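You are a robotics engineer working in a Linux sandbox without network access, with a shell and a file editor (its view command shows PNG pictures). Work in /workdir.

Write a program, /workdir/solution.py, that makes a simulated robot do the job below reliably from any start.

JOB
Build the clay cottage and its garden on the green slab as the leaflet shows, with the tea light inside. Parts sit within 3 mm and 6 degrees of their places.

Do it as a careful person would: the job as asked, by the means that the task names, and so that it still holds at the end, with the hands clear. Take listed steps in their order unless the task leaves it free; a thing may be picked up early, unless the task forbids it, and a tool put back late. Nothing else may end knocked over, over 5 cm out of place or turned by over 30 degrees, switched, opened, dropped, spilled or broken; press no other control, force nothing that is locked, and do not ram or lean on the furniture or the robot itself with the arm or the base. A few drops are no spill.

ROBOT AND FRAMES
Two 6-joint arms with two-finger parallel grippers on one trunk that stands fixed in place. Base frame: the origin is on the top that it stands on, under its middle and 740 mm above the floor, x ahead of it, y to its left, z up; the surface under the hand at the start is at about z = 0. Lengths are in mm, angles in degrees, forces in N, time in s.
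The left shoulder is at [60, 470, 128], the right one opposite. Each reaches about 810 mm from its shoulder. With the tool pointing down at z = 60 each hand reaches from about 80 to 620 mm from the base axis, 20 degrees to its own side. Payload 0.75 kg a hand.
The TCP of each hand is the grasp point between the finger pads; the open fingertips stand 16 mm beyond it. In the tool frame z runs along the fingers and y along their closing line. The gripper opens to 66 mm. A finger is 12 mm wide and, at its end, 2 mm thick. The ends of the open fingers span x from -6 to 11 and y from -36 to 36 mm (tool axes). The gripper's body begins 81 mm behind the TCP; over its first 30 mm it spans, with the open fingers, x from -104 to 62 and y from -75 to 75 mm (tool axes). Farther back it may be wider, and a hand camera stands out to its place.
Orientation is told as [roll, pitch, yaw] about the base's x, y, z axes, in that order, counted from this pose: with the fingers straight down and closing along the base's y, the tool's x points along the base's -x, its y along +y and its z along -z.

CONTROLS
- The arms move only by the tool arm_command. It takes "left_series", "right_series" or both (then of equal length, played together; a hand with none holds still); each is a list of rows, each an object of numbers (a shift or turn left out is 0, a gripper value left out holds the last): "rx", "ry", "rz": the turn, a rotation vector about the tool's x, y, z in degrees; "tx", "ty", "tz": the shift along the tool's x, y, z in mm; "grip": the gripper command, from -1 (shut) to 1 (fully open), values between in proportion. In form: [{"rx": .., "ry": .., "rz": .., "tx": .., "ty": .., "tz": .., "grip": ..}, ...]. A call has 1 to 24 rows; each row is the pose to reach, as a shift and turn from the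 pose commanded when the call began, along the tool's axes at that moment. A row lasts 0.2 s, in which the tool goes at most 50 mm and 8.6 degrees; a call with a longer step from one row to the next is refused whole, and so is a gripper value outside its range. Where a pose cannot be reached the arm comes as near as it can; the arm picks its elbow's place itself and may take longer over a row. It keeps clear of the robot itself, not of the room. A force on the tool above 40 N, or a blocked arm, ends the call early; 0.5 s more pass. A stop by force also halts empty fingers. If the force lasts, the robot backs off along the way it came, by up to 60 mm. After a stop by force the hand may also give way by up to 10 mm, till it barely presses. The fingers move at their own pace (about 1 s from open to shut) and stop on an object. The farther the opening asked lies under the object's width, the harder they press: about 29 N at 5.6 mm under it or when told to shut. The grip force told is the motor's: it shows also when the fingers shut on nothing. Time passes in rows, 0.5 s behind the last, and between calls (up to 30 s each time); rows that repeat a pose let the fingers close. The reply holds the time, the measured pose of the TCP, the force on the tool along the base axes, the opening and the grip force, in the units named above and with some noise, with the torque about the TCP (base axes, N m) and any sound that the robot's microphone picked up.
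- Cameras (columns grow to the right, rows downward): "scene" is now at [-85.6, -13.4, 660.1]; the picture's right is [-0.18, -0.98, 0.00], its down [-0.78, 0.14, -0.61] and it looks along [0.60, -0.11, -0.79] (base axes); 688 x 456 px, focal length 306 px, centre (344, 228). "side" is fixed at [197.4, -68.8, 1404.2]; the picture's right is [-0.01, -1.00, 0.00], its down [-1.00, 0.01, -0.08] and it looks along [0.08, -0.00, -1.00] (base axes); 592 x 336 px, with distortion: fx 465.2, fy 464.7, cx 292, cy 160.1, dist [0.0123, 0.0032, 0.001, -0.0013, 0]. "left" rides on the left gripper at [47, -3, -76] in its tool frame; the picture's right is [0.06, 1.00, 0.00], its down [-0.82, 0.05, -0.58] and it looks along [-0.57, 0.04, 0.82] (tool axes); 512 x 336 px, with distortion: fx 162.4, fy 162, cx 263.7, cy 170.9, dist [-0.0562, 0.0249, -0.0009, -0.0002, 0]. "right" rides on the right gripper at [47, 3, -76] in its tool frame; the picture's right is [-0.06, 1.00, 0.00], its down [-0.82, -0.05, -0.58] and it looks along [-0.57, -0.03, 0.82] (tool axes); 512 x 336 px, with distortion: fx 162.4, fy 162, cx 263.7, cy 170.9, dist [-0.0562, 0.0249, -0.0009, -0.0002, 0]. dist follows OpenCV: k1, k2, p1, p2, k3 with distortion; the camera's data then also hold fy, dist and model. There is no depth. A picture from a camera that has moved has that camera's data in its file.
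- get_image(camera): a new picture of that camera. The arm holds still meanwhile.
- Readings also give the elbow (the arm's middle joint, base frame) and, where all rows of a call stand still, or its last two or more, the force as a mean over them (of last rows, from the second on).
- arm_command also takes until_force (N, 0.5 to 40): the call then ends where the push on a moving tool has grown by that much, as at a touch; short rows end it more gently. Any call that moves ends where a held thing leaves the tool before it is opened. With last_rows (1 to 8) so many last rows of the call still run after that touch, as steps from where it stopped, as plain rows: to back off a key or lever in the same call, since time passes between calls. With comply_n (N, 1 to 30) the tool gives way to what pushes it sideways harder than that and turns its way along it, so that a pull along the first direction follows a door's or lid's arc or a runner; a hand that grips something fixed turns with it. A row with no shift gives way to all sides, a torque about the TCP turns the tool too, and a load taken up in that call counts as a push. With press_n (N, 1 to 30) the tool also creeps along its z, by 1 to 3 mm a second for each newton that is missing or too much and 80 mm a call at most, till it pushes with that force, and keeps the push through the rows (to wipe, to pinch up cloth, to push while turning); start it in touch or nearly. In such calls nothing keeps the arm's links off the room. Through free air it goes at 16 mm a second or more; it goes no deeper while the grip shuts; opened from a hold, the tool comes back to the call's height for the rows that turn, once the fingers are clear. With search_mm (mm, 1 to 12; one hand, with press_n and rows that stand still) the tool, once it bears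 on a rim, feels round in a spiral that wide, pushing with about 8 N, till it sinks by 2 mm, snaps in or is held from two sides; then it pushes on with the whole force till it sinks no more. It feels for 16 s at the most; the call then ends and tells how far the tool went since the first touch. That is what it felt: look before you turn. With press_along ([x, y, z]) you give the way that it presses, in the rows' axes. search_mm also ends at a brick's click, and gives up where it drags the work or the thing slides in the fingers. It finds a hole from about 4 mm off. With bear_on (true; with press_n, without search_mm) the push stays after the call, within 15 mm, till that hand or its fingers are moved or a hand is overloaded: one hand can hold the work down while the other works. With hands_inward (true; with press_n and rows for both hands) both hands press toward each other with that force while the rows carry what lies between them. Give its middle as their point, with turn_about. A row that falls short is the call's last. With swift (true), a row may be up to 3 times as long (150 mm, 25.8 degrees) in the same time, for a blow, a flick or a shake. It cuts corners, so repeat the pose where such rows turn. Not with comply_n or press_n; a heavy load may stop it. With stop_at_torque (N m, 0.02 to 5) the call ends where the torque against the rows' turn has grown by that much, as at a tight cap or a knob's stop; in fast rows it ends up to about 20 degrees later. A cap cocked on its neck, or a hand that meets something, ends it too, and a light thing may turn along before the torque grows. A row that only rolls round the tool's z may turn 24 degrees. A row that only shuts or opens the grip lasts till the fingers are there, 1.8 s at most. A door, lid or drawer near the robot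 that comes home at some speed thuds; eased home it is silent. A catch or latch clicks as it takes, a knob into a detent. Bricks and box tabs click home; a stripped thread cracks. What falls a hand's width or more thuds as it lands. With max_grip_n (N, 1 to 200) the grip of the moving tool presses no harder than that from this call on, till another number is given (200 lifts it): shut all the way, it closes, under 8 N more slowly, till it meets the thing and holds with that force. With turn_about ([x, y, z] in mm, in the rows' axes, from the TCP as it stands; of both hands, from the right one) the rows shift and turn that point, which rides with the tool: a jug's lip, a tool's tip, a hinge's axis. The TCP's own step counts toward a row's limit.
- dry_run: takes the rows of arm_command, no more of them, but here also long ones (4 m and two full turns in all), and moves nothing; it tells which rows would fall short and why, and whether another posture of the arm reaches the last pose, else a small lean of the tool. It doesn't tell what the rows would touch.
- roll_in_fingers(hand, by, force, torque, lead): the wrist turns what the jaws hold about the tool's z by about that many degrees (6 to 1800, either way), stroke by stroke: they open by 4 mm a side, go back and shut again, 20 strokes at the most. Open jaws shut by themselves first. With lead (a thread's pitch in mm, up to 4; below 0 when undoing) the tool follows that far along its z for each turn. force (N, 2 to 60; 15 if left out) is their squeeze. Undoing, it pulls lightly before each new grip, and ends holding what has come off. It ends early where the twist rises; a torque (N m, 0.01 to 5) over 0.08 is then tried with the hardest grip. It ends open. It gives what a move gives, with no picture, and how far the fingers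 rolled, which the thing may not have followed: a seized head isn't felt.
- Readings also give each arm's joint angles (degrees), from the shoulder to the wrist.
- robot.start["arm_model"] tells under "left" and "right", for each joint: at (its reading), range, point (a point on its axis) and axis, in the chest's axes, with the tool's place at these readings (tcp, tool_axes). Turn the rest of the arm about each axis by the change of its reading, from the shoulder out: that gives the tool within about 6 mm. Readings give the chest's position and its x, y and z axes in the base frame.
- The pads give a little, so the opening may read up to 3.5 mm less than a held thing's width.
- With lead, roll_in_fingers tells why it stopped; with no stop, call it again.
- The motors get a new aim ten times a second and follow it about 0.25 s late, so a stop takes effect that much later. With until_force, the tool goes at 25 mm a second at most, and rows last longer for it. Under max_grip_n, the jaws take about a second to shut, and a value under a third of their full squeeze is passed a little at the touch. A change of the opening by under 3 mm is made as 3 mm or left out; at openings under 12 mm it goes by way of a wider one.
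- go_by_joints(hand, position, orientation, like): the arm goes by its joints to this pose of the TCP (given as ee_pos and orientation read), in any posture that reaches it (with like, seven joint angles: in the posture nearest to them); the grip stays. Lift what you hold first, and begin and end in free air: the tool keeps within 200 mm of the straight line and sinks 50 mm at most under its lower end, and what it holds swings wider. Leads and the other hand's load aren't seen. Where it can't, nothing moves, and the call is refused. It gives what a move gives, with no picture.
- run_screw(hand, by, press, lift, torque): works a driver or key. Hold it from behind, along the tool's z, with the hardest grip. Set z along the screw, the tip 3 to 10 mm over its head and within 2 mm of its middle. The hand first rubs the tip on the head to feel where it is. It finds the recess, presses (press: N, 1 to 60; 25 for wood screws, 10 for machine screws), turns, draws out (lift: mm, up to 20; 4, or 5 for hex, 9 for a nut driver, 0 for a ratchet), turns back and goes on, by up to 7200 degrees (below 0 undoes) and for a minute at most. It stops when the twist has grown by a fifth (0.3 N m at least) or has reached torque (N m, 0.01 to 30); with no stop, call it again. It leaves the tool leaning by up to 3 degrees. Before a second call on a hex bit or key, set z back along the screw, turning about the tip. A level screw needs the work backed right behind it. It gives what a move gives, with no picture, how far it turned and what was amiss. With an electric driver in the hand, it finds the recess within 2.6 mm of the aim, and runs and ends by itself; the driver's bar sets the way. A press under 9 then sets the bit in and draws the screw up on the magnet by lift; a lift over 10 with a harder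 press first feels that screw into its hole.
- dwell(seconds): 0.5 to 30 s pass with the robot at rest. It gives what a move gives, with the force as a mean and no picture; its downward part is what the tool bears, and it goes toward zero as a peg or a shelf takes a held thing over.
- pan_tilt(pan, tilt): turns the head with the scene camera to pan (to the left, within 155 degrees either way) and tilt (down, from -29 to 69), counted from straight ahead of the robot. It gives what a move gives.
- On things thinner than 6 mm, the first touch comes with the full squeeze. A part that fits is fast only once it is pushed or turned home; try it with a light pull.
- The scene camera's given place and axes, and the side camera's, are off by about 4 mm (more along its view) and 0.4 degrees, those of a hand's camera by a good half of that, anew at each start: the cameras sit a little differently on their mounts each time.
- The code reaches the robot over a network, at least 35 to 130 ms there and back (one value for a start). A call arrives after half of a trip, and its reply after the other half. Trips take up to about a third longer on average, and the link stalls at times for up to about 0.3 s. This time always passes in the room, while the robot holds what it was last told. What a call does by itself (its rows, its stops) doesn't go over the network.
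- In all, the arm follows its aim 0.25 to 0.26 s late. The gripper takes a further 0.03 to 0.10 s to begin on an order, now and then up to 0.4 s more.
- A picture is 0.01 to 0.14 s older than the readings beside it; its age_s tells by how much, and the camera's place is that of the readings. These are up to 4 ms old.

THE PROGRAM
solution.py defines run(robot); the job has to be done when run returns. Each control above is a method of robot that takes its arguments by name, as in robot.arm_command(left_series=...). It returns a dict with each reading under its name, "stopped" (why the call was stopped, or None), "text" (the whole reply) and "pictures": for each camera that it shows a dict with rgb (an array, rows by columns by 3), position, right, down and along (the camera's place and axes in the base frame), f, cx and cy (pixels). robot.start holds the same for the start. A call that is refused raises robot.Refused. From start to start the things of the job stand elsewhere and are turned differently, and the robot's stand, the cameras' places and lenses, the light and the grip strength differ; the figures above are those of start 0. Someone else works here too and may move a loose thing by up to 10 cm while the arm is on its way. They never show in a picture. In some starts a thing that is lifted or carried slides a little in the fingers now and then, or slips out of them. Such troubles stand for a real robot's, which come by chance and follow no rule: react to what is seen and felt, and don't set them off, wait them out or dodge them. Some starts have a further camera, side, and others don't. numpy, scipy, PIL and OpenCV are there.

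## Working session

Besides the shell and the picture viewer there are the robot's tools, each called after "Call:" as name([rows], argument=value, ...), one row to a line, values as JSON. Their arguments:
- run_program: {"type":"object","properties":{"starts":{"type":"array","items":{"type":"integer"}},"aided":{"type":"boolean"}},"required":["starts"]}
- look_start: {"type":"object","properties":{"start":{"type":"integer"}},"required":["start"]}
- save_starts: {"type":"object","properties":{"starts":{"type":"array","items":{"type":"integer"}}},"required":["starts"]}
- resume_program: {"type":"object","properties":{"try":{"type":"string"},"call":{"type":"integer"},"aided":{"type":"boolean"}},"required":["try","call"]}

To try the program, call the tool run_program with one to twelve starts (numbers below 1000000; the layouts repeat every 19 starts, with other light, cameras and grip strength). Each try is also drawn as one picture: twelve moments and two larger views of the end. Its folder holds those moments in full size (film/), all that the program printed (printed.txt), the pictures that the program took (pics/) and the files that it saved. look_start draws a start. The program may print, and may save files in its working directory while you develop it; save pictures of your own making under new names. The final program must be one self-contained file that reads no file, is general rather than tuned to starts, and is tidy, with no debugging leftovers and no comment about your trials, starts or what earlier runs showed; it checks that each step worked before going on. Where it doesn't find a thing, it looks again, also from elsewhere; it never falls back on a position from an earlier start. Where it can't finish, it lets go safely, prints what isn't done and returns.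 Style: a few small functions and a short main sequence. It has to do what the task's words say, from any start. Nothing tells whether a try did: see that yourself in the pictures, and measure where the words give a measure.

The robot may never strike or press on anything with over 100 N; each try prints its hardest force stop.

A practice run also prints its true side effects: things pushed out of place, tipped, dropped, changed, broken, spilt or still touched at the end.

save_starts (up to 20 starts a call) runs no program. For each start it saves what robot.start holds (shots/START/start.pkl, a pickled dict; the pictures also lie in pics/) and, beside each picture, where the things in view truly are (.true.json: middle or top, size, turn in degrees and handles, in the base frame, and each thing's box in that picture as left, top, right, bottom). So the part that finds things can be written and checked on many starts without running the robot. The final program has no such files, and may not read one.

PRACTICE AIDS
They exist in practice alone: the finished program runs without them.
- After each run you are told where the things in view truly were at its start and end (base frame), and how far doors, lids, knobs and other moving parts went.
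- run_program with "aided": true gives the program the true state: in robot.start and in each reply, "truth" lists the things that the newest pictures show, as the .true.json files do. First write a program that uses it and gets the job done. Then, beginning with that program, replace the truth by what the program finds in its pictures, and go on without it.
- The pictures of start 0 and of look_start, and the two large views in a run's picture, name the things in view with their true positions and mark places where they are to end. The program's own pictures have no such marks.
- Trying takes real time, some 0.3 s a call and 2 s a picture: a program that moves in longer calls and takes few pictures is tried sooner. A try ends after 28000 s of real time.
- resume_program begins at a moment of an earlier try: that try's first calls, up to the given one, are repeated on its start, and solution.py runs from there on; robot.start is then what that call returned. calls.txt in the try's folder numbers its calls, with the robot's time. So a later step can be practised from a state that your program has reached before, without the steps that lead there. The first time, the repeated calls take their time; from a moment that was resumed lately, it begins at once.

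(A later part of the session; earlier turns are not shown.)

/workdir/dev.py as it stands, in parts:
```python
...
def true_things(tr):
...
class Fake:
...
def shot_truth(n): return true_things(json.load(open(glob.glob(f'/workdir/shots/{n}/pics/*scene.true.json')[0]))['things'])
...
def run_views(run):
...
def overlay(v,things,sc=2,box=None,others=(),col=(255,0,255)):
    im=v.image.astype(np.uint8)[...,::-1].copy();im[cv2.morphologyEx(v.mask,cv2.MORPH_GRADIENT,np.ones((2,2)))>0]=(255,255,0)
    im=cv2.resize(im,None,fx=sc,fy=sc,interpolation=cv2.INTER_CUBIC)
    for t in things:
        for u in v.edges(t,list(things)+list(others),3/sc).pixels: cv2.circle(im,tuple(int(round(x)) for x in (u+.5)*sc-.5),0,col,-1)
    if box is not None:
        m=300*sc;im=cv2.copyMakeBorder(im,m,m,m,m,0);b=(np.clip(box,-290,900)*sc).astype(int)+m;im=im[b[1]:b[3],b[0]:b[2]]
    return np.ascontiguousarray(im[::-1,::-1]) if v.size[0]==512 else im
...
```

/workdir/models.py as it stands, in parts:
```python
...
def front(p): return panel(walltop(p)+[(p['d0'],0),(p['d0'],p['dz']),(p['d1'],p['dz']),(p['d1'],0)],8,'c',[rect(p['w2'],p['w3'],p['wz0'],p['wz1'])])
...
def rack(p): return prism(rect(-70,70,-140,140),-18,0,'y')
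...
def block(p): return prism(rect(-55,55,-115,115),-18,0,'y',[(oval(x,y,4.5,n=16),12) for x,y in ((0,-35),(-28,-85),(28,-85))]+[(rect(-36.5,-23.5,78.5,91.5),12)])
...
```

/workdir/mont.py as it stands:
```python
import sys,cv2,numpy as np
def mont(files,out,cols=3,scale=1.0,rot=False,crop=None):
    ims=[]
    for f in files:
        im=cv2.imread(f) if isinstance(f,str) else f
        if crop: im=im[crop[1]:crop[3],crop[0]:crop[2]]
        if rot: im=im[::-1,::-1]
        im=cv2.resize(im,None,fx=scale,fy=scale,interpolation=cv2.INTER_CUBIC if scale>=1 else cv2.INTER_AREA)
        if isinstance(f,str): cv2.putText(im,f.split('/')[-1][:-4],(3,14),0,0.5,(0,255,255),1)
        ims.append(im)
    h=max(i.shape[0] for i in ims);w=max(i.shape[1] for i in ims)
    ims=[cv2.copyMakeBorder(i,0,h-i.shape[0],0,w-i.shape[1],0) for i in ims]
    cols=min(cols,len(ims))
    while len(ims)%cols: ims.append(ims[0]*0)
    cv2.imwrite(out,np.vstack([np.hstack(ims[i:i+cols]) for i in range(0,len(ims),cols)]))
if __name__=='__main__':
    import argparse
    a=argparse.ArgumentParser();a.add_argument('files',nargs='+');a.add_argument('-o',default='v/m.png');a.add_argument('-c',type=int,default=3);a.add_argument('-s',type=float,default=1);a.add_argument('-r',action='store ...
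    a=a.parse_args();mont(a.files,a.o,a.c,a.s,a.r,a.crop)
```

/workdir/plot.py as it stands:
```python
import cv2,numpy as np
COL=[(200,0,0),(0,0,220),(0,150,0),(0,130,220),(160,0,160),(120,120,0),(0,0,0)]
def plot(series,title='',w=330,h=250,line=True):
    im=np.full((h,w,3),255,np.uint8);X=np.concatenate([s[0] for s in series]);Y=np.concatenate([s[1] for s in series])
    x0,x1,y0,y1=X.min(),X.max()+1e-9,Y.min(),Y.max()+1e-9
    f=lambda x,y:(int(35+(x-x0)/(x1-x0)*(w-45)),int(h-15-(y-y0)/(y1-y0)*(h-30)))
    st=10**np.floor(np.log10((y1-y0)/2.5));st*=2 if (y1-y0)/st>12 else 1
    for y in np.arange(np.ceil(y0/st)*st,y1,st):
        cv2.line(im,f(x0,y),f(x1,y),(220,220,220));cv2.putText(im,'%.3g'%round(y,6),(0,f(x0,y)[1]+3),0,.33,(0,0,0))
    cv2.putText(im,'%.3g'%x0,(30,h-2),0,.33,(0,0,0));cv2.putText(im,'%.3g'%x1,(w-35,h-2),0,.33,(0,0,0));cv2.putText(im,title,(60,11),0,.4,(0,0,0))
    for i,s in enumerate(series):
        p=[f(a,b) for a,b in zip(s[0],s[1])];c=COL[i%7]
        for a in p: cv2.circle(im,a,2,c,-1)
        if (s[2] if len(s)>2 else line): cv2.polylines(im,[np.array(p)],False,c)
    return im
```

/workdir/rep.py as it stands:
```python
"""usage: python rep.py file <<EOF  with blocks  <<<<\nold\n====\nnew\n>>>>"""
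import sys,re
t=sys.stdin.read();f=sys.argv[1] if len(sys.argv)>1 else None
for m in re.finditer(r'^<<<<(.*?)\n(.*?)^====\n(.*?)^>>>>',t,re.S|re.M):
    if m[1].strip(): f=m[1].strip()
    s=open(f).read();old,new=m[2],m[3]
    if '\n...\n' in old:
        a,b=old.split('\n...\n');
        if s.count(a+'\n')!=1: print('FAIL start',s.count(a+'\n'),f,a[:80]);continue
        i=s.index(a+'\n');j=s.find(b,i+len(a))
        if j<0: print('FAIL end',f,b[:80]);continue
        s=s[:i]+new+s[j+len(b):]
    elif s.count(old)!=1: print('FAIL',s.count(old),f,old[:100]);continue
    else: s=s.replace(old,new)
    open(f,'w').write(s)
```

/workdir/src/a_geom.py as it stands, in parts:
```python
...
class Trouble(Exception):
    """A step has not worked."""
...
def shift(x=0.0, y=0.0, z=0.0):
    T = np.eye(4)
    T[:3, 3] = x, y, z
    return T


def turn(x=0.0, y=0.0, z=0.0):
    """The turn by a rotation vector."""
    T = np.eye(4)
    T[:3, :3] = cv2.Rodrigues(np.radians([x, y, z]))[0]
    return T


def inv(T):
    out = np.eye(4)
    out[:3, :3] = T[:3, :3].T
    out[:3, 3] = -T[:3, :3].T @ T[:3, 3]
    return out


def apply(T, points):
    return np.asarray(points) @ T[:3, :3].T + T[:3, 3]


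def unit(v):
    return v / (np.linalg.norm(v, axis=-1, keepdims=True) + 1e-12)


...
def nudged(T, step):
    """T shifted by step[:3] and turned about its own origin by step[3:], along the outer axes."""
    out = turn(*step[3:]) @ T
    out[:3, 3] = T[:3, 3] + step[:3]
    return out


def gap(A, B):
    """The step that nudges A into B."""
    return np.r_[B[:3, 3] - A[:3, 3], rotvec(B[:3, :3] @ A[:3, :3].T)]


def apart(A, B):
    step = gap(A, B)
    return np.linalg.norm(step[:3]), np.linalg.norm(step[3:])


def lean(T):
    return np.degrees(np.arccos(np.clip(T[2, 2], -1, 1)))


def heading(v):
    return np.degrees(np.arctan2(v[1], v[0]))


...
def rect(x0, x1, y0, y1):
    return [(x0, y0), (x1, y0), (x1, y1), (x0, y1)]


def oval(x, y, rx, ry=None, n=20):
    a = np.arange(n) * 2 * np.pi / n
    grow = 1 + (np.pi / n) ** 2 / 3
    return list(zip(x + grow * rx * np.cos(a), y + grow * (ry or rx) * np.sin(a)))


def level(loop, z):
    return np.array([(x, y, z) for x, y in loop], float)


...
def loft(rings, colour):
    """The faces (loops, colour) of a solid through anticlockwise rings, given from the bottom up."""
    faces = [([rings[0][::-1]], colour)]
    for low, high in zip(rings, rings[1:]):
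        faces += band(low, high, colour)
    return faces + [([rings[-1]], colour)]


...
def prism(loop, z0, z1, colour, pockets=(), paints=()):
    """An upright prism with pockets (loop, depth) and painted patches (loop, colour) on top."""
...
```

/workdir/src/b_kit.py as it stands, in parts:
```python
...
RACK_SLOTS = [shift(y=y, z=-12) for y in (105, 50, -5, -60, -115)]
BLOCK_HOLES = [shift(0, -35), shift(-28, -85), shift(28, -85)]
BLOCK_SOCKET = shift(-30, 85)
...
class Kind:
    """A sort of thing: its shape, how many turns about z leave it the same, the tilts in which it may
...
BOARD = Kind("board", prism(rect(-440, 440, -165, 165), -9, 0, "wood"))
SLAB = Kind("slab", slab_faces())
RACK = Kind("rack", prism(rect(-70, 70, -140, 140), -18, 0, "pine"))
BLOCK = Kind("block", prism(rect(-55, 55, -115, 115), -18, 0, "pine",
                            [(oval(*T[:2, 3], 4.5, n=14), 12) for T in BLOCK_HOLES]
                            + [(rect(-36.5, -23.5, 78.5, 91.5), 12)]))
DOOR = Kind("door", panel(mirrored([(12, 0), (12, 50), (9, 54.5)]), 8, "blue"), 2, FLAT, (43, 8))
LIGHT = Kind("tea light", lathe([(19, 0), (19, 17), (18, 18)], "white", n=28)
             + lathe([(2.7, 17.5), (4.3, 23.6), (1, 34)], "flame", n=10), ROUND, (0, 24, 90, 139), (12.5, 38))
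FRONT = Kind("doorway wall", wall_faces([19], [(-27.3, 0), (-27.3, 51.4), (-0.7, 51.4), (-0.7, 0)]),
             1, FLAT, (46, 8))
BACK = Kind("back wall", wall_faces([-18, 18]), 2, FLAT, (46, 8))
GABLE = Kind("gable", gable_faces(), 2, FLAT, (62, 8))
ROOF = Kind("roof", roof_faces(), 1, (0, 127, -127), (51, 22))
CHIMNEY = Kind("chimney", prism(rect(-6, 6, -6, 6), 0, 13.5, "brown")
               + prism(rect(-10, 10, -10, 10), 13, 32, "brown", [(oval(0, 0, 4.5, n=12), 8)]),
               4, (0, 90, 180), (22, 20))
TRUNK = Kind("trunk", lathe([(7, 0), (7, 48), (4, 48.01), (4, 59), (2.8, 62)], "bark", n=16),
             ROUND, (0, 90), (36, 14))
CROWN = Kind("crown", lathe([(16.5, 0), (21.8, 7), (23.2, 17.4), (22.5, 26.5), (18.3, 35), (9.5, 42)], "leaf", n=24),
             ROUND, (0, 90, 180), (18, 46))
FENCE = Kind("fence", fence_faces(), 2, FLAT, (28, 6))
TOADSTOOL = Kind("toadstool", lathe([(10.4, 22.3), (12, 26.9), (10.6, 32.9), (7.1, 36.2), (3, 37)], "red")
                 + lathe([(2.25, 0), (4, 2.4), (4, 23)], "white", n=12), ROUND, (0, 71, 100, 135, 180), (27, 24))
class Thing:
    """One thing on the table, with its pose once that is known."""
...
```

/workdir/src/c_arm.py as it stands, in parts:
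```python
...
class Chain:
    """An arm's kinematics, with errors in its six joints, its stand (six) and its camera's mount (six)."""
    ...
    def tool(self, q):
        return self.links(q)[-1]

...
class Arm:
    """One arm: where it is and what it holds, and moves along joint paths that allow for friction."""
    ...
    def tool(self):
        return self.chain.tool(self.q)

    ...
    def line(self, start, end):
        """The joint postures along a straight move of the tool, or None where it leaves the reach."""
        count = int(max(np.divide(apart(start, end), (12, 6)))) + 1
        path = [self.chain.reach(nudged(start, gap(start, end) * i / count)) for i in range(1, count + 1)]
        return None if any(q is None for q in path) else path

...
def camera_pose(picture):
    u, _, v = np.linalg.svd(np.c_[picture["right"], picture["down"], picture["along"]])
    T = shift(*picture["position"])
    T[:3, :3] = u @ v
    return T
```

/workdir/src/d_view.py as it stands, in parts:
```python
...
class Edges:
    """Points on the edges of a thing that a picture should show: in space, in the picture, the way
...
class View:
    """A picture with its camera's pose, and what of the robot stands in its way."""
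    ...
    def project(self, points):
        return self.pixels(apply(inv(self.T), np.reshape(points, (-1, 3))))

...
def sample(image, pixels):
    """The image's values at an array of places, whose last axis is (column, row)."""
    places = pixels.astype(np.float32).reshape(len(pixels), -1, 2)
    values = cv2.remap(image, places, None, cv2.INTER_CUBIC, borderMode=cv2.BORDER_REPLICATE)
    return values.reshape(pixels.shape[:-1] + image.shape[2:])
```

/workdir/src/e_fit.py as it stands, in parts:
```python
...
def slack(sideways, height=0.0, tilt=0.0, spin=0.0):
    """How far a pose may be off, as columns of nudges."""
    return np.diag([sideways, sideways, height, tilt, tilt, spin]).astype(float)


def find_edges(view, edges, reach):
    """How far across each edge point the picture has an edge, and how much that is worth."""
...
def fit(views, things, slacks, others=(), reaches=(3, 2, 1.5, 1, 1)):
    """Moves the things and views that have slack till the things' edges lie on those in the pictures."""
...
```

View /workdir/v/a.png

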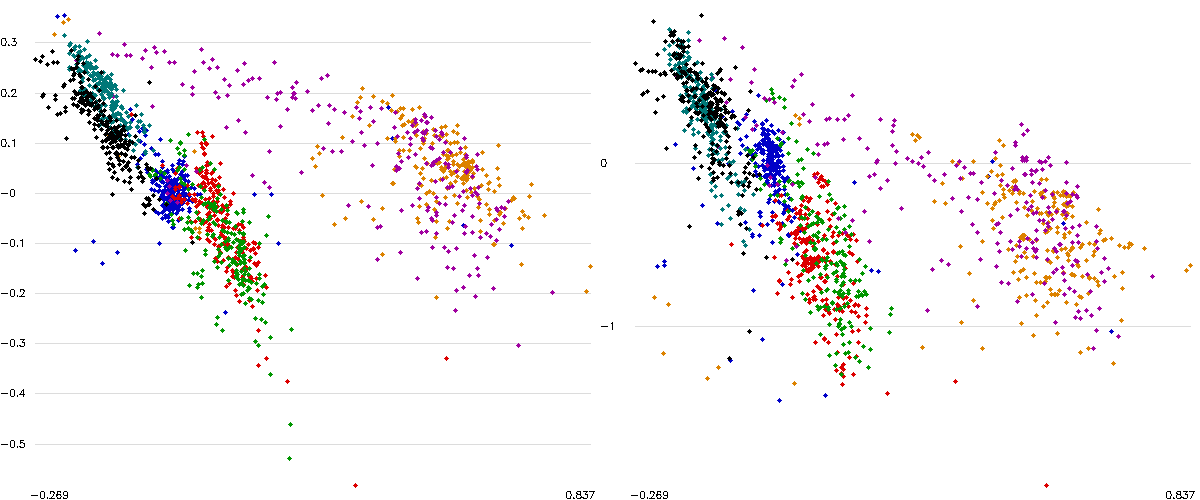

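```bash
cd /workdir && sed -i 's/"tile"/"red"/g; s/"bark"/"brown"/g' src/b_kit.py && python rep.py <<'E'
<<<< src/b_kit.py
        self.height, self.width = pinch
====
        self.height, self.width = pinch
        self.paint = faces[0][1]
        painted = self.solid.corners[self.solid.colours[self.solid.owner] == self.paint]
        self.heart = (painted.min(0) + painted.max(0)) / 2
        self.girth = np.sort(np.ptp(painted, axis=0))[1:].mean() / 2
        self.radius = np.linalg.norm(self.solid.corners - self.heart, axis=1).max()
>>>>
<<<< src/d_view.py
FINGER_SECTIONS = [(16, -1.5, 9, 0.3, 3), (-39, -18, 20, 6, 22), (-46, -20, 26.5, 6.5, 25), (-53, -23, 27.5, 7, 26),
====
# Ranges of log(red / green), log(blue / green) and log brightness, counted from those of the table's wood.
PAINTS = {"lawn": [(-0.6, -0.22), (-0.45, 0.05), (-1.8, 0.7)], "leaf": [(-0.9, -0.3), (-0.35, 0.08), (-1.8, -0.1)],
          "blue": [(-1.2, -0.22), (0.34, 1.4), (-1.2, 0.7)], "red": [(0.28, 1.4), (-0.4, 0.35), (-1.6, 0.6)],
          "brown": [(0.04, 0.28), (-0.4, 0.14), (-1.7, -0.25)], "white": [(-0.32, -0.04), (0.08, 0.44), (-0.6, 2)],
          "cream": [(-0.3, -0.04), (0.04, 0.36), (-0.6, 2)], "pine": [(-0.22, 0.04), (-0.1, 0.14), (0.22, 2)],
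          "flame": [(-0.2, 0.4), (-1.2, 0), (-0.4, 2)]}
WOOD = np.array([0.2, -0.33])

# A finger's cross-sections: z, its span in x, and its span outward from the gripping line.
FINGER_SECTIONS = [(16, -1.5, 9, 0.3, 3), (-39, -18, 20, 6, 22), (-46, -20, 26.5, 6.5, 25), (-53, -23, 27.5, 7, 26),
>>>>
<<<<
    def mask_fingers(self, lens, width, margin):
====
    @functools.cached_property
    def tints(self):
        """For each paint, how well each pixel has its colour, from 0 to 1."""
        soft = cv2.GaussianBlur(self.image, (0, 0), 0.7) + 8
        tones = np.log(np.dstack([soft[..., 0] / soft[..., 1], soft[..., 2] / soft[..., 1], soft.mean(2)]))
        unlike = np.abs(tones[..., :2] - WOOD).max(2) + self.mask
        wood = tones[unlike < 0.13]
        tones -= np.median(wood, 0) if len(wood) > 500 else np.float32([*WOOD, 4.85])
        tints = {}
        for paint, ranges in PAINTS.items():
            low, high = np.float32(ranges).T
            inside = np.minimum(tones - low, high - tones) / np.float32([0.06, 0.06, 0.2])
            tints[paint] = (0.5 + inside).clip(0, 1).prod(2) * (self.mask == 0)
        return tints

    @functools.cached_property
    def contrasts(self):
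        """For eight directions, how much of an edge across it each pixel has, from 0 to 1."""
        soft = cv2.GaussianBlur(self.image, (0, 0), 1.0)
        gx, gy = cv2.Sobel(soft, -1, 1, 0) / 8, cv2.Sobel(soft, -1, 0, 1) / 8
        slopes = np.array([np.linalg.norm(gx * np.cos(a) + gy * np.sin(a), axis=2) for a in np.arange(8) * np.pi / 8])
        excess = (slopes - 0.7 * np.roll(slopes, 4, 0) - 1).clip(0)
        return 1.3 * excess / (excess + 8) * (self.mask == 0)

    def index(self, pixels):
        places = pixels.round().clip(0, self.size - 1).astype(int)
        return places[..., 1], places[..., 0]

    def mask_fingers(self, lens, width, margin):
>>>>
<<<<
        column, row = self.project(points).round().clip(0, self.size - 1).astype(int).T
        seen = self.mask[row, column] == 0
====
        seen = self.mask[self.index(self.project(points))] == 0
>>>>
<<<<
    def at_height(self, pixels, z):
...
        return self.T[:3, 3] + rays * (z - self.T[2, 3]) / np.minimum(rays[:, 2:], -1e-3)

====
>>>>
<<<< src/a_geom.py
import itertools
====
import functools
import itertools
>>>>
<<<< src/e_fit.py
            item.T = nudged(first[item], slacks[item] @ state[place[item]])
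...
    arm.chain = Chain(arm.chain.side, best.x)
====
            item.T = nudged(first[item], slacks[item] @ state[place[item]])
    for item in slacks:
        item.doubt = slacks[item] @ np.linalg.inv(normal)[place[item], place[item]] @ slacks[item].T


def support(view, edges, shifts=0.0):
    """How well the picture bears out each edge point, in contrast and in colour, for each set of shifts."""
    pixels = edges.pixels + shifts
    direction = np.round(np.arctan2(edges.across[:, 1], edges.across[:, 0]) * 8 / np.pi).astype(int) % 8
    contrast = view.contrasts[(direction, *view.index(pixels))]
    rows, columns = view.index(pixels - 1.5 * edges.across)
    tint = np.zeros(contrast.shape)
    for paint in set(edges.paints):
        these = edges.paints == paint
        tint[..., these] = view.tints[paint][rows[..., these], columns[..., these]]
    return contrast, 0.3 + 0.7 * tint


def rough_evidence(view, edges, shifts):
    contrast, colour = support(view, edges, shifts)
    return ((0.3 + 0.7 * contrast) * colour - 0.3).sum(-1)


def agreement(view, thing, others):
    """For each of a thing's edge points in a view, how surely the picture has it just there, from 0 to 1."""
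    edges = view.edges(thing, others, 1.5)
    if len(edges) < 6:
        return np.zeros(0)
    contrast, colour = support(view, edges)
    offset, worth = find_edges(view, edges, 1)
    return (0.3 + 0.7 * np.minimum(1.5 * contrast, 1) * (worth > 0) * np.exp(-0.6 * offset ** 2)) * colour


def swing(view, things, others, span):
    """Turns a camera by up to span degrees to where its picture agrees best with the things."""
    edges = Edges(*map(np.concatenate, zip(*(view.edges(thing, others, 5).columns for thing in things))))
    local = apply(inv(view.T), edges.points)
    turns = [turn(*span * np.array(t)) for t in itertools.product(*[np.linspace(-1, 1, n) for n in (23, 23, 7)])]
    shifts = np.array([view.pixels(local @ T[:3, :3]) for T in turns]) - edges.pixels
    view.T = view.T @ turns[rough_evidence(view, edges, shifts).argmax()]


def fit_chain(arm, views):
    """Finds the errors of the arm that explain where its camera was; returns the views that they explain."""
    spread = np.repeat([1.0, 2.5, 6.0, 0.5, 3.0, 0.25], 3)
    scales = [np.linalg.inv(np.linalg.cholesky(4 * view.doubt + slack(0.15, 0.15, 0.04, 0.04) ** 2)) for view in views]

    def gaps(errors):
        chain, lens = Chain(arm.chain.side, errors), nudged(arm.mount, errors[12:])
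        return [scale @ gap(chain.tool(view.q) @ lens, view.T) for view, scale in zip(views, scales)]

    def misfit(errors):
        return np.concatenate([step / (1 + step @ step / 20) ** 0.35 for step in gaps(errors)] + [errors / spread])

    errors = optimize.least_squares(misfit, np.zeros(18), x_scale=spread, max_nfev=40).x
    arm.chain = Chain(arm.chain.side, errors)
    return [view for view, step in zip(views, gaps(errors)) if step @ step < 60]


# ---------------------------------------------------------------- finding things

def patches(views, kind, places, others, count):
    """Those of the places at which all views show a patch of the kind's colour and size."""
    merit = np.ones(len(places))
    for view in views:
        tint = view.tints[kind.paint].copy()
        for other in others:
            local = apply(inv(view.T) @ other.T, other.solid.dots)
            if other.kind.paint == kind.paint and local[:, 2].min() > 15:
                hull = cv2.convexHull(view.pixels(local).round().astype(np.int32))
                cv2.polylines(cv2.fillConvexPoly(tint, hull, 0), [hull], True, 0, 3)
        local = apply(inv(view.T), places)
        sizes = np.round(2 * np.log2(0.5 * kind.girth * view.focal[0] / local[:, 2].clip(60)))
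        blob = np.zeros(len(places))
        for size in np.unique(sizes):
            inner, outer = (cv2.GaussianBlur(tint, (0, 0), k * 2 ** (size / 2)) for k in (1, 2.5))
            blob[sizes == size] = (inner - 0.7 * outer)[view.index(view.pixels(local[sizes == size]))]
        merit *= blob.clip(0) ** (1 / len(views))
    while count and merit.max() > 0.04:
        best, count = places[merit.argmax()], count - 1
        merit[np.linalg.norm((places - best)[:, :2], axis=1) < 1.3 * kind.girth] = 0
        yield best


def resting_poses(kind, heart):
    """The ways in which a thing may lie with its heart at this point."""
    for tilt in kind.tilts:
        span = 360 / len(kind.turns) if tilt % 180 == 0 else 360
        for yaw in np.arange(0, span, min(20, 400 / kind.radius)):
            yield shift(*heart) @ turn(z=yaw) @ turn(x=tilt) @ shift(*-kind.heart)


def best_pose(views, kind, guesses, others, span, rise, loose):
    """Tries the guesses, shifted by up to span sideways and rise in height, and fits the best of them.
    Returns a thing in the best pose, with how well the worst view bears it out as its merit."""
    step = max(span / 6, 0.8 * min(np.linalg.norm(guesses[0][:3, 3] - view.T[:3, 3]) / view.focal[0] for view in views))
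    axes = [np.arange(-round(extent / step), round(extent / step) + 1) * step for extent in (span, span, rise)]
    moves, rough = np.array(list(itertools.product(*axes))), []
    for T in guesses:
        heart, total = apply(T, kind.heart), np.zeros(len(moves))
        for view in views:
            spacing = max(1.5, kind.radius * view.focal[0] / np.linalg.norm(heart - view.T[:3, 3]) / 8)
            edges = view.edges(Thing(kind, T), others if len(guesses) < 20 else (), spacing)
            total += spacing * rough_evidence(view, edges, (view.project(heart + moves) - view.project(heart))[:, None])
        rough.append((total.max(), shift(*moves[total.argmax()]) @ T))
    rough.sort(key=lambda pair: -pair[0])
    tilts = [round(lean(T)) for _, T in rough]
    tried = [Thing(kind, T) for i, (_, T) in enumerate(rough) if i < 4 or tilts[i] not in tilts[:i]]
    for thing in tried:
        fit(views, [thing], {thing: loose}, others, (2, 1.5, 1, 1))
        marks = [agreement(view, thing, others) for view in views]
        thing.evidence = sum((mark - 0.4).sum() for mark in marks)
        thing.merit = min((mark.mean() for mark in marks if len(mark)), default=0)
    return max(tried, key=lambda thing: thing.evidence)
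>>>>
E
cat > src/f_world.py <<'E'


# ---------------------------------------------------------------- the table

# What the arms keep off: the camera's mast, and, counted from the board, the leaflet, the pots and the walls.
MAST = Kind("mast", loft([level(oval(0, 0, 62), 0), level(oval(-100, 0, 55), 700)], "grey"))
SURROUNDS = [Kind("leaflet", loft([level(rect(-215, 235, 190, 500), -9), level(rect(-215, 235, 335, 500), 260)], "grey")),
             Kind("pots", prism(rect(-700, 700, 245, 500), -9, 90, "grey")),
             Kind("back wall of the room", prism(rect(-900, 900, 330, 600), -9, 900, "grey")),
             Kind("side wall of the room", prism(rect(-900, -630, -900, 600), -9, 900, "grey"))]
PARTS = [DOOR, GABLE, GABLE, FRONT, BACK, ROOF, FENCE, TRUNK, CROWN, LIGHT, CHIMNEY, TOADSTOOL, TOADSTOOL, TOADSTOOL]


def grid(xs, ys, zs):
    return np.stack(np.meshgrid(xs, ys, zs), -1).reshape(-1, 3).astype(float)


class Table:
    """What is known of the things on the table."""

    def __init__(self):
        self.slab, self.rack, self.block, self.board = (Thing(kind) for kind in (SLAB, RACK, BLOCK, BOARD))
        self.parts = [Thing(kind) for kind in PARTS]
        self.built = {}

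    def things(self, *left_out):
        return [thing for thing in [self.slab, self.rack, self.block, self.board] + self.parts
                if thing.T is not None and thing not in left_out]

    def obstacles(self, *left_out):
        fixed = [] if self.board.T is None else [Thing(kind, self.board.T) for kind in SURROUNDS]
        return self.things(*left_out) + fixed + [Thing(MAST, np.eye(4))]

    def holders(self, part):
        """The free slots and holes of the rack and the block that take this part."""
        poses = {FENCE: [self.block.T @ shift(0, 20, -12)], TRUNK: [self.block.T @ shift(30, 85, -14)],
                 CHIMNEY: [self.block.T @ BLOCK_SOCKET @ shift(z=-12)],
                 TOADSTOOL: [self.block.T @ T @ shift(z=-12) for T in BLOCK_HOLES]}.get(part.kind, [])
        if part.kind in (DOOR, GABLE, FRONT, BACK):
            poses = [self.rack.T @ T @ turn(z=a) for T in RACK_SLOTS for a in (0, 180)[:3 - len(part.kind.turns)]]
        others = [other for other in self.things(part) if other in self.parts]
        return [T for T in poses if all(apart(T, other.T)[0] > 15 for other in others)]

    def find_stands(self, view):
        for thing, top in ((self.slab, 29), (self.rack, 27), (self.block, 27)):
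            kind, others = thing.kind, self.things(thing)
            places = grid(range(150, 520, 4), range(-520, 520, 4), top + kind.heart[2])
            guesses = [T for heart in patches([view], kind, places, others, 3) for T in resting_poses(kind, heart)]
            best = guesses and best_pose([view], kind, guesses, others, 26, 0, slack(5, spin=3))
            if not best or best.merit < 0.3:
                raise Trouble(f"the {kind.name} is not to be seen")
            thing.T, thing.merit = best.T, best.merit
        for thing in (self.rack,):
            if thing.T[0, 1] < 0:
                thing.T = thing.T @ turn(z=180)
        self.place_board()

    def place_board(self):
        along = heading(self.block.T[:3, 3] - self.rack.T[:3, 3]) + 1
        self.board.T = shift(*self.rack.T[:2, 3], 9) @ turn(z=along) @ shift(230)

    def spot(self, view, part):
        """Looks for a part all over the table in a view from above; tells whether it is there."""
        kind, others = part.kind, self.things(part)
        holders = self.holders(part)
        best = holders and best_pose([view], kind, holders, others, 3, 0, slack(1.5, spin=1))
        if not best or best.merit < 0.5:
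            places = grid(np.arange(-20, self.board.T[0, 3] + 225, 2), range(-600, 560, 2), 9 + kind.heart[2] * 0.8)
            guesses = [T for heart in patches([view], kind, places, others, 5) for T in resting_poses(kind, heart)]
            best = guesses and best_pose([view], kind, guesses, others, 3 + kind.radius / 6, 0, slack(3, spin=8))
        part.T = best.T if best and best.merit > 0.45 else None
        part.merit = best and best.merit
        return part.T is not None
E
cat > t13.py <<'E'
from dev import *
for n in sys.argv[1:]:
    t0=time.time()
    if '_' in n: A,V=run_views(n);v=V[0];th=true_things(v.truth)
    else:
        r=Fake(n);p=r.start['pictures']['scene'];A=[Arm(r,h) for h in('left','right')];v=View(p,camera_pose(p));th=shot_truth(n)
    W=Table();W.find_stands(v)
    for p in W.parts: W.spot(v,p)
    out=[]
    for t in [W.slab,W.rack,W.block]+W.parts:
        if t.T is None: out.append(t.kind.name[:3]+':NONE%.2f'%(t.merit or 0));continue
        u=min([u for u in th if u.kind is t.kind] or th,key=lambda u:np.linalg.norm(u.middle-t.middle));d=np.linalg.norm(u.middle-t.middle);a=min(apart(u.T@S,t.T)[1] for S in t.kind.turns)
        out.append('%s%d'%(t.kind.name[:2],100*t.merit)+('(!%d,%d)'%(d,a) if d>16 or a>10 and t.kind not in(TOADSTOOL,CHIMNEY,CROWN,LIGHT) else ''))
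    print(n,' '.join(out),'%.0fs'%(time.time()-t0))
E
cat > par.sh <<'E'
#!/bin/bash
# par.sh script args... : one process per arg, two at a time
export OMP_NUM_THREADS=1 OPENBLAS_NUM_THREADS=1; s=$1; shift; printf '%s\n' "$@" | xargs -P2 -n1 python $s
E
chmod +x par.sh; ./par.sh t13.py $(seq 0 19) $(ls runs | grep -E '00[78]')
```

```text
1 sl86 ra33(!61,0) bl50 do71 ga76 ga62 do59 ba49(!583,119) ro74(!11,179) fe60 tr74 cr83 te76 ch66 to60(!24,135) to51(!24,135) to50 8s
3 sl85 ra36(!602,0) bl32(!639,87) do82 ga49(!561,119) ga51(!71,100) do53(!69,105) ba62(!16,11) ro80(!8,179) fe60(!498,101) tr69(!18,90) cr83 te84 ch75 to82(!22,71) to58(!26,135) to56 12s
4 sl88 ra33(!32,0) bl31(!38,179) do56(!339,91) ga79(!26,0) ga52(!91,95) do51(!135,120) ba82(!819,52) ro83(!13,179) fe64 tr66(!28,90) cr80 te66 ch75 to64(!523,5) to49(!455,135) to45(!489,135) 14s
11 sl85 ra31(!603,0) bl41(!553,90) do54(!348,90) ga47(!567,90) ga53(!98,112) do46(!57,116) ba56(!197,119) ro74(!9,179) fe64 tr62(!25,90) cr79 te78 ch74 to57(!26,135) to50(!16,135) to47(!25,135) 15s
14 sl89 ra31(!87,0) bl31(!38,0) do69(!303,90) ga55(!16,115) ga56(!112,97) do58(!185,125) ba60(!197,119) ro81(!7,179) fe56(!467,114) tr74(!22,90) cr84 te77 ch67 to49(!25,135) to47(!25,135) to48 12s
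18 sl82 ra31(!75,0) bl31 do60(!298,90) ga50 ga52(!96,118) do57 ba54(!101,90) ro83(!6,179) fe51 tr73(!17,90) cr84 te80 ch64 to58 to62(!23,71) toa:NONE0.39 9s
19 sl86 ra30(!93,0) bl33(!32,0) do63(!337,90) ga81(!22,0) ga60(!98,90) do51(!143,120) ba54(!143,90) ro82(!7,179) fe46(!495,32) tr74(!19,90) cr81 te78 chi:NONE0.45 to52(!28,135) to52(!17,135) to47(!28,135) 12s
007_start3 sl85 ra37(!64,0) bl49 do77 ga80 ga78 do72 ba49(!568,119) ro85(!8,179) fe63 tr76 cr82 te67 ch79 to77(!22,71) to58(!27,135) to53(!24,135) 7s
007_start2 sl91 ra31(!88,0) bl36(!19,179) do70(!340,90) ga53(!89,118) ga57(!196,119) do50(!75,132) bac:NONE0.45 ro84(!8,179) fen:NONE0.42 tr71(!15,90) cr79 te76 ch83 to74(!23,135) to52(!29,135) to62 13s
008_start15 sl81 ra30(!58,0) bl46 do78 ga82 ga77 do76 bac:NONE0.44 ro85(!9,179) fe65 tr72 cr82 te67 ch71(!17,90) to83 to59 to59 8s
008_start12 sl92 ra33(!102,0) bl31(!35,179) do76 ga80 ga80 do52(!48,118) ba53(!35,90) ro85(!9,179) fe66 tr82(!24,90) cr82 te73 ch80 to59(!25,135) to59 to53 10s
008_start17 sl95 ra30(!606,0) bl33(!601,179) do60(!330,90) ga52(!74,110) ga60(!191,90) do48(!64,133) bac:NONE0.44 ro84(!8,179) fe68 tr73(!24,90) cr81 te68 ch71(!19,90) to60 to55 to52(!25,135) 15s
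008_start4 sl89 ra33(!73,0) bl32(!45,0) do56(!341,90) ga80(!25,0) ga54(!91,116) do57(!175,152) ba57(!190,119) ro85(!11,179) fe46(!401,92) tr72(!26,90) cr82 te69 ch71 to54(!25,135) to50(!25,135) to54(!20,71) 15s
008_start7 sl79 ra33(!88,0) bl33(!37,179) do76(!18,0) ga72(!22,3) ga52(!110,108) do51(!139,120) ba55(!104,90) ro85(!10,179) fe67 tr61(!263,90) cr83 te76 ch74 to61 to56(!25,135) to46(!24,135) 14s
008_start9 sl83 ra31(!600,0) bl34(!578,1) do62(!268,90) ga62(!108,35) ga81(!17,0) do54(!48,157) ba47(!573,119) ro84(!9,179) fen:NONE0.44 tr68(!19,90) cr82 te66 ch62(!541,180) to74(!27,100) to60(!30,135) to49(!370,135) 13sTraceback (most recent call last):
  File "/workdir/t13.py", line 7, in <module>
    W=Table();W.find_stands(v)
              ~~~~~~~~~~~~~^^^
  File "/workdir/src/f_world.py", line 51, in find_stands
    raise Trouble(f"the {kind.name} is not to be seen")
dev.Trouble: the rack is not to be seen
Traceback (most recent call last):
  File "/workdir/t13.py", line 7, in <module>
    W=Table();W.find_stands(v)
              ~~~~~~~~~~~~~^^^
  File "/workdir/src/f_world.py", line 51, in find_stands
    raise Trouble(f"the {kind.name} is not to be seen")
dev.Trouble: the rack is not to be seen
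Traceback (most recent call last):
  File "/workdir/t13.py", line 7, in <module>
    W=Table();W.find_stands(v)
              ~~~~~~~~~~~~~^^^
  File "/workdir/src/f_world.py", line 51, in find_stands
    raise Trouble(f"the {kind.name} is not to be seen")
dev.Trouble: the block is not to be seen
Traceback (most recent call last):
  File "/workdir/t13.py", line 7, in <module>
    W=Table();W.find_stands(v)
              ~~~~~~~~~~~~~^^^
  File "/workdir/src/f_world.py", line 51, in find_stands
    raise Trouble(f"the {kind.name} is not to be seen")
dev.Trouble: the rack is not to be seen
Traceback (most recent call last):
  File "/workdir/t13.py", line 7, in <module>
    W=Table();W.find_stands(v)
              ~~~~~~~~~~~~~^^^
  File "/workdir/src/f_world.py", line 51, in find_stands
    raise Trouble(f"the {kind.name} is not to be seen")
dev.Trouble: the rack is not to be seen
Traceback (most recent call last):
  File "/workdir/t13.py", line 7, in <module>
    W=Table();W.find_stands(v)
              ~~~~~~~~~~~~~^^^
  File "/workdir/src/f_world.py", line 51, in find_stands
    raise Trouble(f"the {kind.name} is not to be seen")
dev.Trouble: the rack is not to be seen
Traceback (most recent call last):
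  File "/workdir/t13.py", line 7, in <module>
    W=Table();W.find_stands(v)
              ~~~~~~~~~~~~~^^^
  File "/workdir/src/f_world.py", line 51, in find_stands
    raise Trouble(f"the {kind.name} is not to be seen")
dev.Trouble: the rack is not to be seen
Traceback (most recent call last):
  File "/workdir/t13.py", line 7, in <module>
    W=Table();W.find_stands(v)
              ~~~~~~~~~~~~~^^^
  File "/workdir/src/f_world.py", line 51, in find_stands
    raise Trouble(f"the {kind.name} is not to be seen")
dev.Trouble: the rack is not to be seen
Traceback (most recent call last):
  File "/workdir/t13.py", line 7, in <module>
    W=Table();W.find_stands(v)
              ~~~~~~~~~~~~~^^^
  File "/workdir/src/f_world.py", line 51, in find_stands
    raise Trouble(f"the {kind.name} is not to be seen")
dev.Trouble: the rack is not to be seen
Traceback (most recent call last):
  File "/workdir/t13.py", line 7, in <module>
    W=Table();W.find_stands(v)
              ~~~~~~~~~~~~~^^^
  File "/workdir/src/f_world.py", line 51, in find_stands
    raise Trouble(f"the {kind.name} is not to be seen")
dev.Trouble: the rack is not to be seen
Traceback (most recent call last):
  File "/workdir/t13.py", line 7, in <module>
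    W=Table();W.find_stands(v)
              ~~~~~~~~~~~~~^^^
  File "/workdir/src/f_world.py", line 51, in find_stands
    raise Trouble(f"the {kind.name} is not to be seen")
dev.Trouble: the rack is not to be seen
Traceback (most recent call last):
  File "/workdir/t13.py", line 7, in <module>
    W=Table();W.find_stands(v)
              ~~~~~~~~~~~~~^^^
  File "/workdir/src/f_world.py", line 51, in find_stands
    raise Trouble(f"the {kind.name} is not to be seen")
dev.Trouble: the rack is not to be seen
Traceback (most recent call last):
  File "/workdir/t13.py", line 7, in <module>
    W=Table();W.find_stands(v)
              ~~~~~~~~~~~~~^^^
  File "/workdir/src/f_world.py", line 51, in find_stands
    raise Trouble(f"the {kind.name} is not to be seen")
dev.Trouble: the rack is not to be seen
Traceback (most recent call last):
  File "/workdir/t13.py", line 7, in <module>
    W=Table();W.find_stands(v)
              ~~~~~~~~~~~~~^^^
  File "/workdir/src/f_world.py", line 51, in find_stands
    raise Trouble(f"the {kind.name} is not to be seen")
dev.Trouble: the block is not to be seen
```

```bash
cd /workdir && cat > t14.py <<'E'
from dev import *
A,V=run_views('008_start17');v=V[0];th=true_things(v.truth)
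W=Table();W.find_stands(v)
for p in W.parts[5:]: W.spot(v,p)
b=(170,140,520,310);c=lambda m:cv2.resize((np.dstack(m)*255).astype(np.uint8)[b[1]:b[3],b[0]:b[2]],None,fx=2,fy=2,interpolation=0)
T=v.tints
top=overlay(v,W.things(W.board),4,b)
cv2.imwrite('v/a.png',np.vstack([top,np.hstack([c([T['white'],T['pine'],T['brown']]),c([v.contrasts.max(0).clip(0,1)]*3)])]))
E
python t14.py
```

```text
(no output)
```

View /workdir/v/a.png

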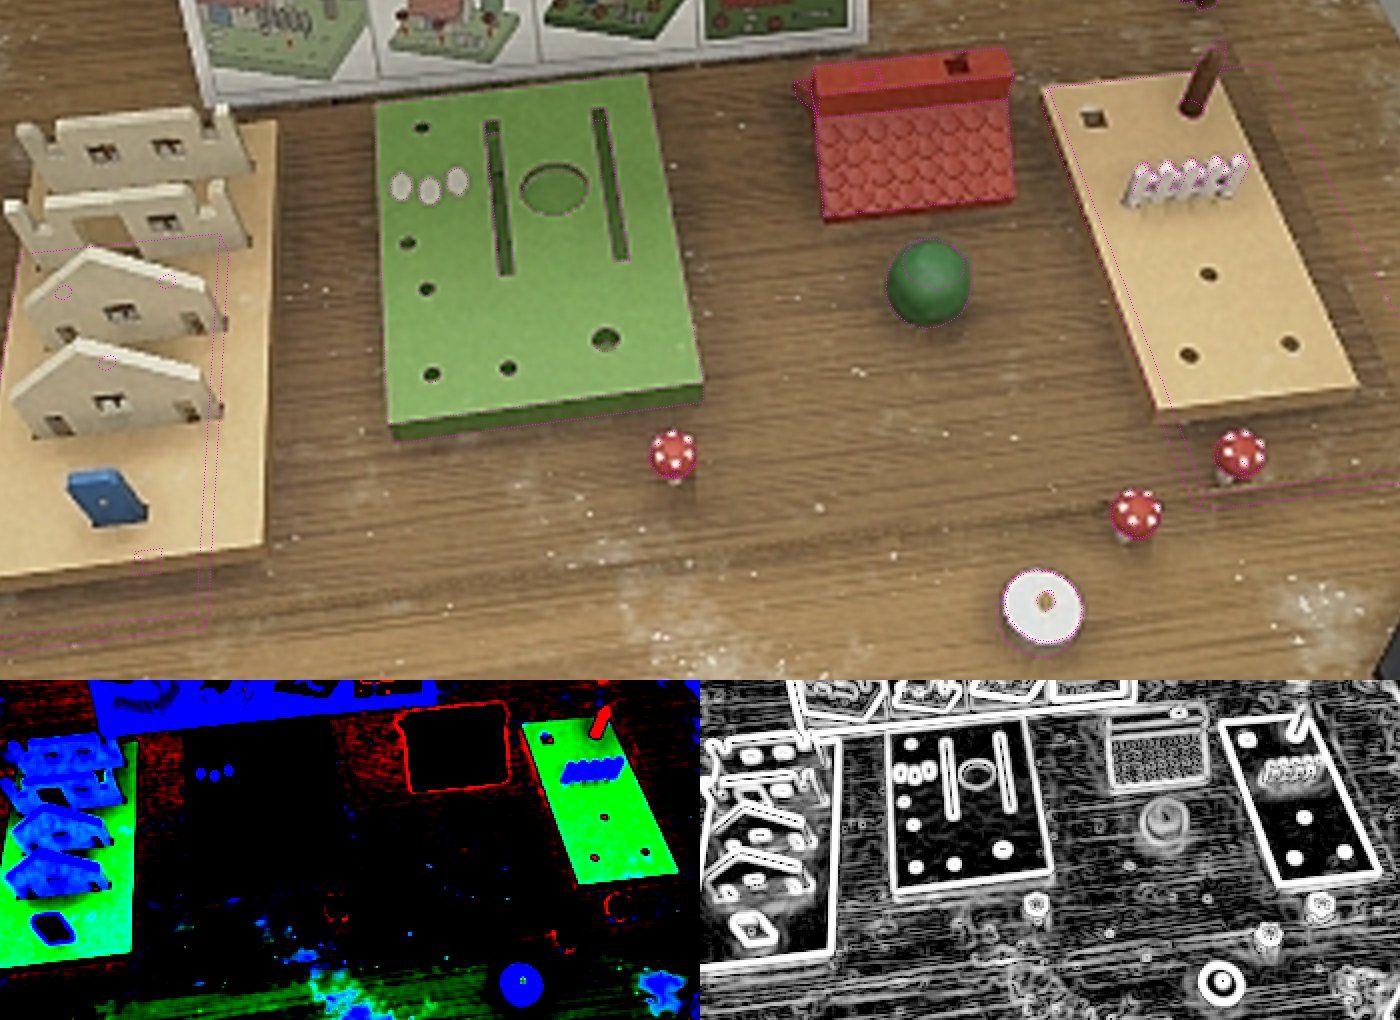

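```bash
cd /workdir && python rep.py <<'E'
<<<< src/d_view.py
        return tints
====
        tints["pine"] = np.maximum(tints["pine"], tints["cream"])
        return tints

    @functools.cached_property
    def vivid(self):
        """The image with the wood's grain and shadows toned down and all other colours strengthened."""
        wood = unit(np.exp([WOOD[0], 0, WOOD[1]]))
        return self.image @ np.float32(2.2 * np.eye(3) - 1.4 * np.outer(wood, wood))
>>>>
<<<<
        soft = cv2.GaussianBlur(self.image, (0, 0), 1.0)
====
        soft = cv2.GaussianBlur(self.vivid, (0, 0), 1.0)
>>>>
<<<<
        second = ~front[pieces[j], 0]
====
        second = (3 * front + (solid.normals @ thing.T[2, :3])[solid.sides])[pieces[j]].argmax(1)
>>>>
<<<<
        paints = solid.colours[solid.sides[pieces[j], second.astype(int)]]
====
        paints = solid.colours[solid.sides[pieces[j], second]]
>>>>
<<<< src/e_fit.py
    profile = sum(sample(view.image, line + k * beside) for k in (-1, 0, 1)) / 3
====
    profile = sum(sample(view.vivid, line + k * beside) for k in (-1, 0, 1)) / 3
>>>>
<<<<
    tried = [Thing(kind, T) for i, (_, T) in enumerate(rough) if i < 4 or tilts[i] not in tilts[:i]]
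...
    return max(tried, key=lambda thing: thing.evidence)
====
    tried = [fitted(views, kind, T, others, loose) for i, (_, T) in enumerate(rough) if i < 3 or tilts[i] not in tilts[:i]]
    best = max(tried, key=lambda thing: thing.evidence)
    if len(kind.turns) == 1:
        tried.append(fitted(views, kind, best.T @ turn(z=180), others, loose))
    return max(tried, key=lambda thing: thing.evidence)
>>>>
<<<<
def best_pose(views, kind, guesses, others, span, rise, loose):
====
def fitted(views, kind, T, others, loose):
    """A thing fitted from this pose, with the evidence for it and, as merit, how well the worst view agrees."""
    thing = Thing(kind, T)
    fit(views, [thing], {thing: about(apply(T, kind.heart), T) @ loose}, others, (2, 1.5, 1, 1))
    marks = [agreement(view, thing, others) for view in views]
    thing.evidence = sum((mark - 0.4).sum() for mark in marks)
    thing.merit = min((mark.mean() for mark in marks if len(mark)), default=0)
    return thing


def best_pose(views, kind, guesses, others, span, rise, loose):
>>>>
<<<<
def find_edges(view, edges, reach):
====
def about(point, T):
    """Changes nudges that turn about a point into nudges of the pose T."""
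    out = np.eye(6)
    out[:3, 3:] = np.radians(np.cross(np.eye(3), T[:3, 3] - point).T)
    return out


def find_edges(view, edges, reach):
>>>>
<<<< src/f_world.py
        for thing, top in ((self.slab, 29), (self.rack, 27), (self.block, 27)):
====
        for thing, top in ((self.slab, 29), (self.block, 27), (self.rack, 27)):
>>>>
<<<<
            best = guesses and best_pose([view], kind, guesses, others, 26, 0, slack(5, spin=3))
====
            best = guesses and best_pose([view], kind, guesses, others, 45, 0, slack(5, spin=3))
>>>>
E
sed -i 's/step = max(span \/ 6, /step = max(span \/ 14, /' src/e_fit.py
sed -i 's/d=np.linalg.norm(u.middle-t.middle);/d=np.linalg.norm(apply(u.T,u.kind.heart)-apply(t.T,t.kind.heart));/' t13.py
./par.sh t13.py $(seq 0 19) $(ls runs | grep -E '00[78]') 2>&1 | grep -v '^ '
```

```text
1 sl93 ra62 bl71 do87(!17,5) ga78 ga62 do72(!59,179) ba71(!51,0) ro78 fe64 tr78 cr83 te85 ch66 to62 to66 to52(!368,135) 14s
0 sl95 ra42(!104,0) bl56(!593,179) do56(!346,90) ga52 ga53(!117,95) do56(!8,179) ba54 ro77(!15,179) fe50(!594,114) tr64(!32,90) cr83 te85 ch46(!344,95) to61 to61 to54 17s
3 sl91 ra61 bl69 do77 ga83 ga76 do77 ba58 ro83 fe65 tr71 cr84 te84 ch75 to59 to60(!465,135) to53(!417,135) 11s
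2 sl94 ra32(!776,89) bl56(!601,0) do71(!338,90) ga84 ga56(!73,102) do53(!152,120) ba62(!158,90) ro77 fen:NONE0.44 tr66(!15,90) cr84 te85 ch71 to71 to57 to73 18s
4 sl93 ra47(!138,0) bl56(!603,179) do59(!339,91) ga81(!26,0) ga47(!65,99) do58(!55,130) ba46(!614,90) ro90 fe46(!624,97) tr62(!27,2) cr83 te82 ch50(!414,94) to51 to66 to53 20s
5 sl91 ra62(!303,89) bl50(!572,179) do70 ga72(!838,48) ga50(!289,118) do70(!299,92) bac:NONE0.42 ro86 fe62(!570,90) tr51(!115,90) cr81 te84 ch54(!83,180) to60(!347,135) to50(!307,135) to52 17s
7 sl91 ra43(!110,0) bl56(!606,179) do56(!323,90) ga81 ga51(!72,100) do78 ba57 ro85 fe50(!624,44) tr69(!25,90) cr84 te86 chi:NONE0.42 to56 to59 to56 15s
6 sl92 ra33(!772,89) bl56(!608,179) do63(!324,90) ga78(!22,0) ga51(!69,103) do47(!149,94) ba56(!225,110) ro81 fe47(!617,94) tr57(!251,90) cr83 te84 ch70 to50 to51(!401,135) to54 19s
8 sl92 ra58 bl63 do68(!376,90) ga81 ga76 do75 ba69 ro74 fe69 tr65 cr85 te85 ch46(!361,93) to54(!380,135) to55 to50(!328,135) 12s
9 sl89 ra64(!307,89) bl57(!602,179) do84 ga51(!313,89) ga51(!102,116) do50(!362,90) ba60(!195,119) ro89 fe46(!404,119) tr67(!18,1) cr78 te84 ch71(!18,90) to55(!410,135) to57(!400,100) to53(!374,135) 15s
10 sl92 ra61 bl60(!7,179) do77(!336,90) ga83 ga60 do74(!57,179) ba73(!52,0) ro83 fe63(!234,77) tr68(!31,90) cr81 te89 ch79 to78(!21,71) to63 to61 12s
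11 sl92 ra59 bl68 do55(!348,90) ga81 ga78 do78 ba56 ro80 fe67 tr63 cr81 te85 ch70 to57 to62(!334,135) to53 11s
13 sl93 ra58 bl68 do64(!375,90) ga79 ga59 do62 ba51 ro79 fe68 tr68 cr81 te84 ch69 to57(!384,135) to57(!363,100) to59 12s
12 sl94 ra41(!142,3) bl56(!604,179) do62(!308,91) ga71(!18,4) ga50(!87,118) do48(!140,119) ba47(!791,119) ro92 fe63 tr71(!22,90) cr81 te83 ch75 to59 to59 to57 22s
14 sl91 ra39(!120,25) bl58(!569,179) do69(!303,90) ga52(!11,25) ga52(!70,100) do72(!65,0) ba52(!580,119) ro85 fe59 tr69(!22,90) cr78 te82 ch67 to52 to51 to48 17s
15 sl92 ra61(!311,87) bl56(!602,0) do60(!301,90) ga50(!261,87) ga85(!20,0) do87(!846,50) ba80(!20,0) ro87 fe69 tr68(!24,90) cr83 te82 ch70(!18,90) to63 to62 to61 21s
16 sl93 ra48(!52,0) bl66 do77 ga84 ga82 do79 ba70 ro89 fe69 tr72 cr82 te84 ch49(!407,90) to57(!393,135) to50(!332,135) to54(!359,100) 13s
18 sl87 ra64(!303,88) bl58(!567,0) do60(!298,90) ga51(!308,88) ga53(!78,119) do57(!168,115) ba51(!143,90) ro86 fe47(!390,110) tr69(!18,90) cr81 te59(!383,24) ch63 to52(!407,135) to50(!334,135) to52(!317,135) 18s
17 sl95 ra38(!214,26) bl54(!600,179) do82 ga52(!80,110) ga53(!268,98) do47(!62,118) ba55(!152,114) ro88 fen:NONE0.42 tr63 cr82 te84 ch71(!19,90) to65 to58 to58 23s
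19 sl93 ra60 bl65 do71 ga81 ga81 do77 ba77 ro86 fe65 tr75 cr80 te84 chi:NONE0.45 to54 to57(!375,135) to51 11s
007_start3 sl91 ra70 bl70 do51 ga78 ga80 do67 ba59 ro89 fe66 tr76 cr81 te85 ch77 to59(!467,135) to56 to57(!418,135) 11s
007_start2 sl94 ra43(!181,60) bl59(!600,179) do70(!341,90) ga57(!262,60) ga85 do76(!57,179) ba59(!205,119) ro90 fen:NONE0.43 tr67(!15,90) cr78 te84 ch79 to74 to72 to60 24s
008_start15 sl92 ra65 bl67 do77 ga83 ga80 do79 ba78 ro90 fe69 tr75 cr83 te82 ch71(!17,90) to83 to62(!372,71) to60 12s
008_start12 sl94 ra40(!113,0) bl52(!576,179) do76 ga82 ga83 do54(!50,122) ba57(!103,90) ro93 fe66 tr76(!24,90) cr81 te83 ch79 to55(!371,135) to58(!450,71) to59(!364,71) 17s
008_start17 sl96 ra62 bl70 do64(!330,90) ga56 ga54 do59 ba60(!800,56) ro90 fe67 tr70 cr81 te83 ch68(!19,90) to65 to60 to57 14s
008_start18 sl90 ra61(!311,89) bl59(!565,179) do69(!269,90) ga48(!74,96) ga53(!93,114) do58(!184,142) ba51(!107,92) ro85 fe63 tr66(!21,90) cr81 te88 ch56(!539,26) to62(!424,100) to52(!318,135) to72(!315,100) 19s
008_start4 sl93 ra34(!605,0) bl56(!577,0) do57(!341,90) ga83(!25,0) ga49(!64,99) do72(!76,179) ba56(!128,28) ro90 fe52(!578,0) tr68(!25,90) cr80 te82 ch69 to53 to63 to50 21s
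008_start7 sl91 ra34(!605,0) bl56(!579,0) do81(!17,7) ga84(!23,0) ga51(!83,105) do52(!139,119) ba56(!122,29) ro88 fe50(!610,116) tr57(!263,90) cr81 te80 ch72 to57 to52 to62 23s
008_start9 sl89 ra66(!301,89) bl60(!575,0) do66(!259,90) ga68(!333,88) ga51(!269,88) do75(!62,179) ba57(!109,93) ro89 fe49(!404,118) tr56(!19,0) cr79 te83 ch62(!540,179) to55(!412,135) to49(!376,135) to52(!374,135) 17s
```

```bash
cd /workdir && cat > t14.py <<'E'
from dev import *
ims=[]
for run in ('008_start18','008_start12'):
    A,V=run_views(run);v=V[0];th=true_things(v.truth)
    W=Table();W.find_stands(v)
    for t in (W.rack,W.block,W.board): t.T=[u for u in th if u.kind is t.kind][0].T
    for p in W.parts: W.spot(v,p)
    b=(130,100,560,340);c=lambda m:cv2.resize((np.dstack(m)*255).astype(np.uint8)[b[1]:b[3],b[0]:b[2]],None,fx=2,fy=2,interpolation=0)
    T=v.tints;im=overlay(v,W.things(W.board),2,b)
    for p in W.parts[-5:]:
        if p.T is not None: cv2.putText(im,p.kind.name[:2],tuple(((v.project(p.middle)[0]-b[:2])*2+8).astype(int)),0,.5,(0,255,255))
    ims+=[im,c([T['white'],T['brown'],T['red']])]
mont(ims,'v/a.png',2)
E
python t14.py
```

```text
(no output)
```

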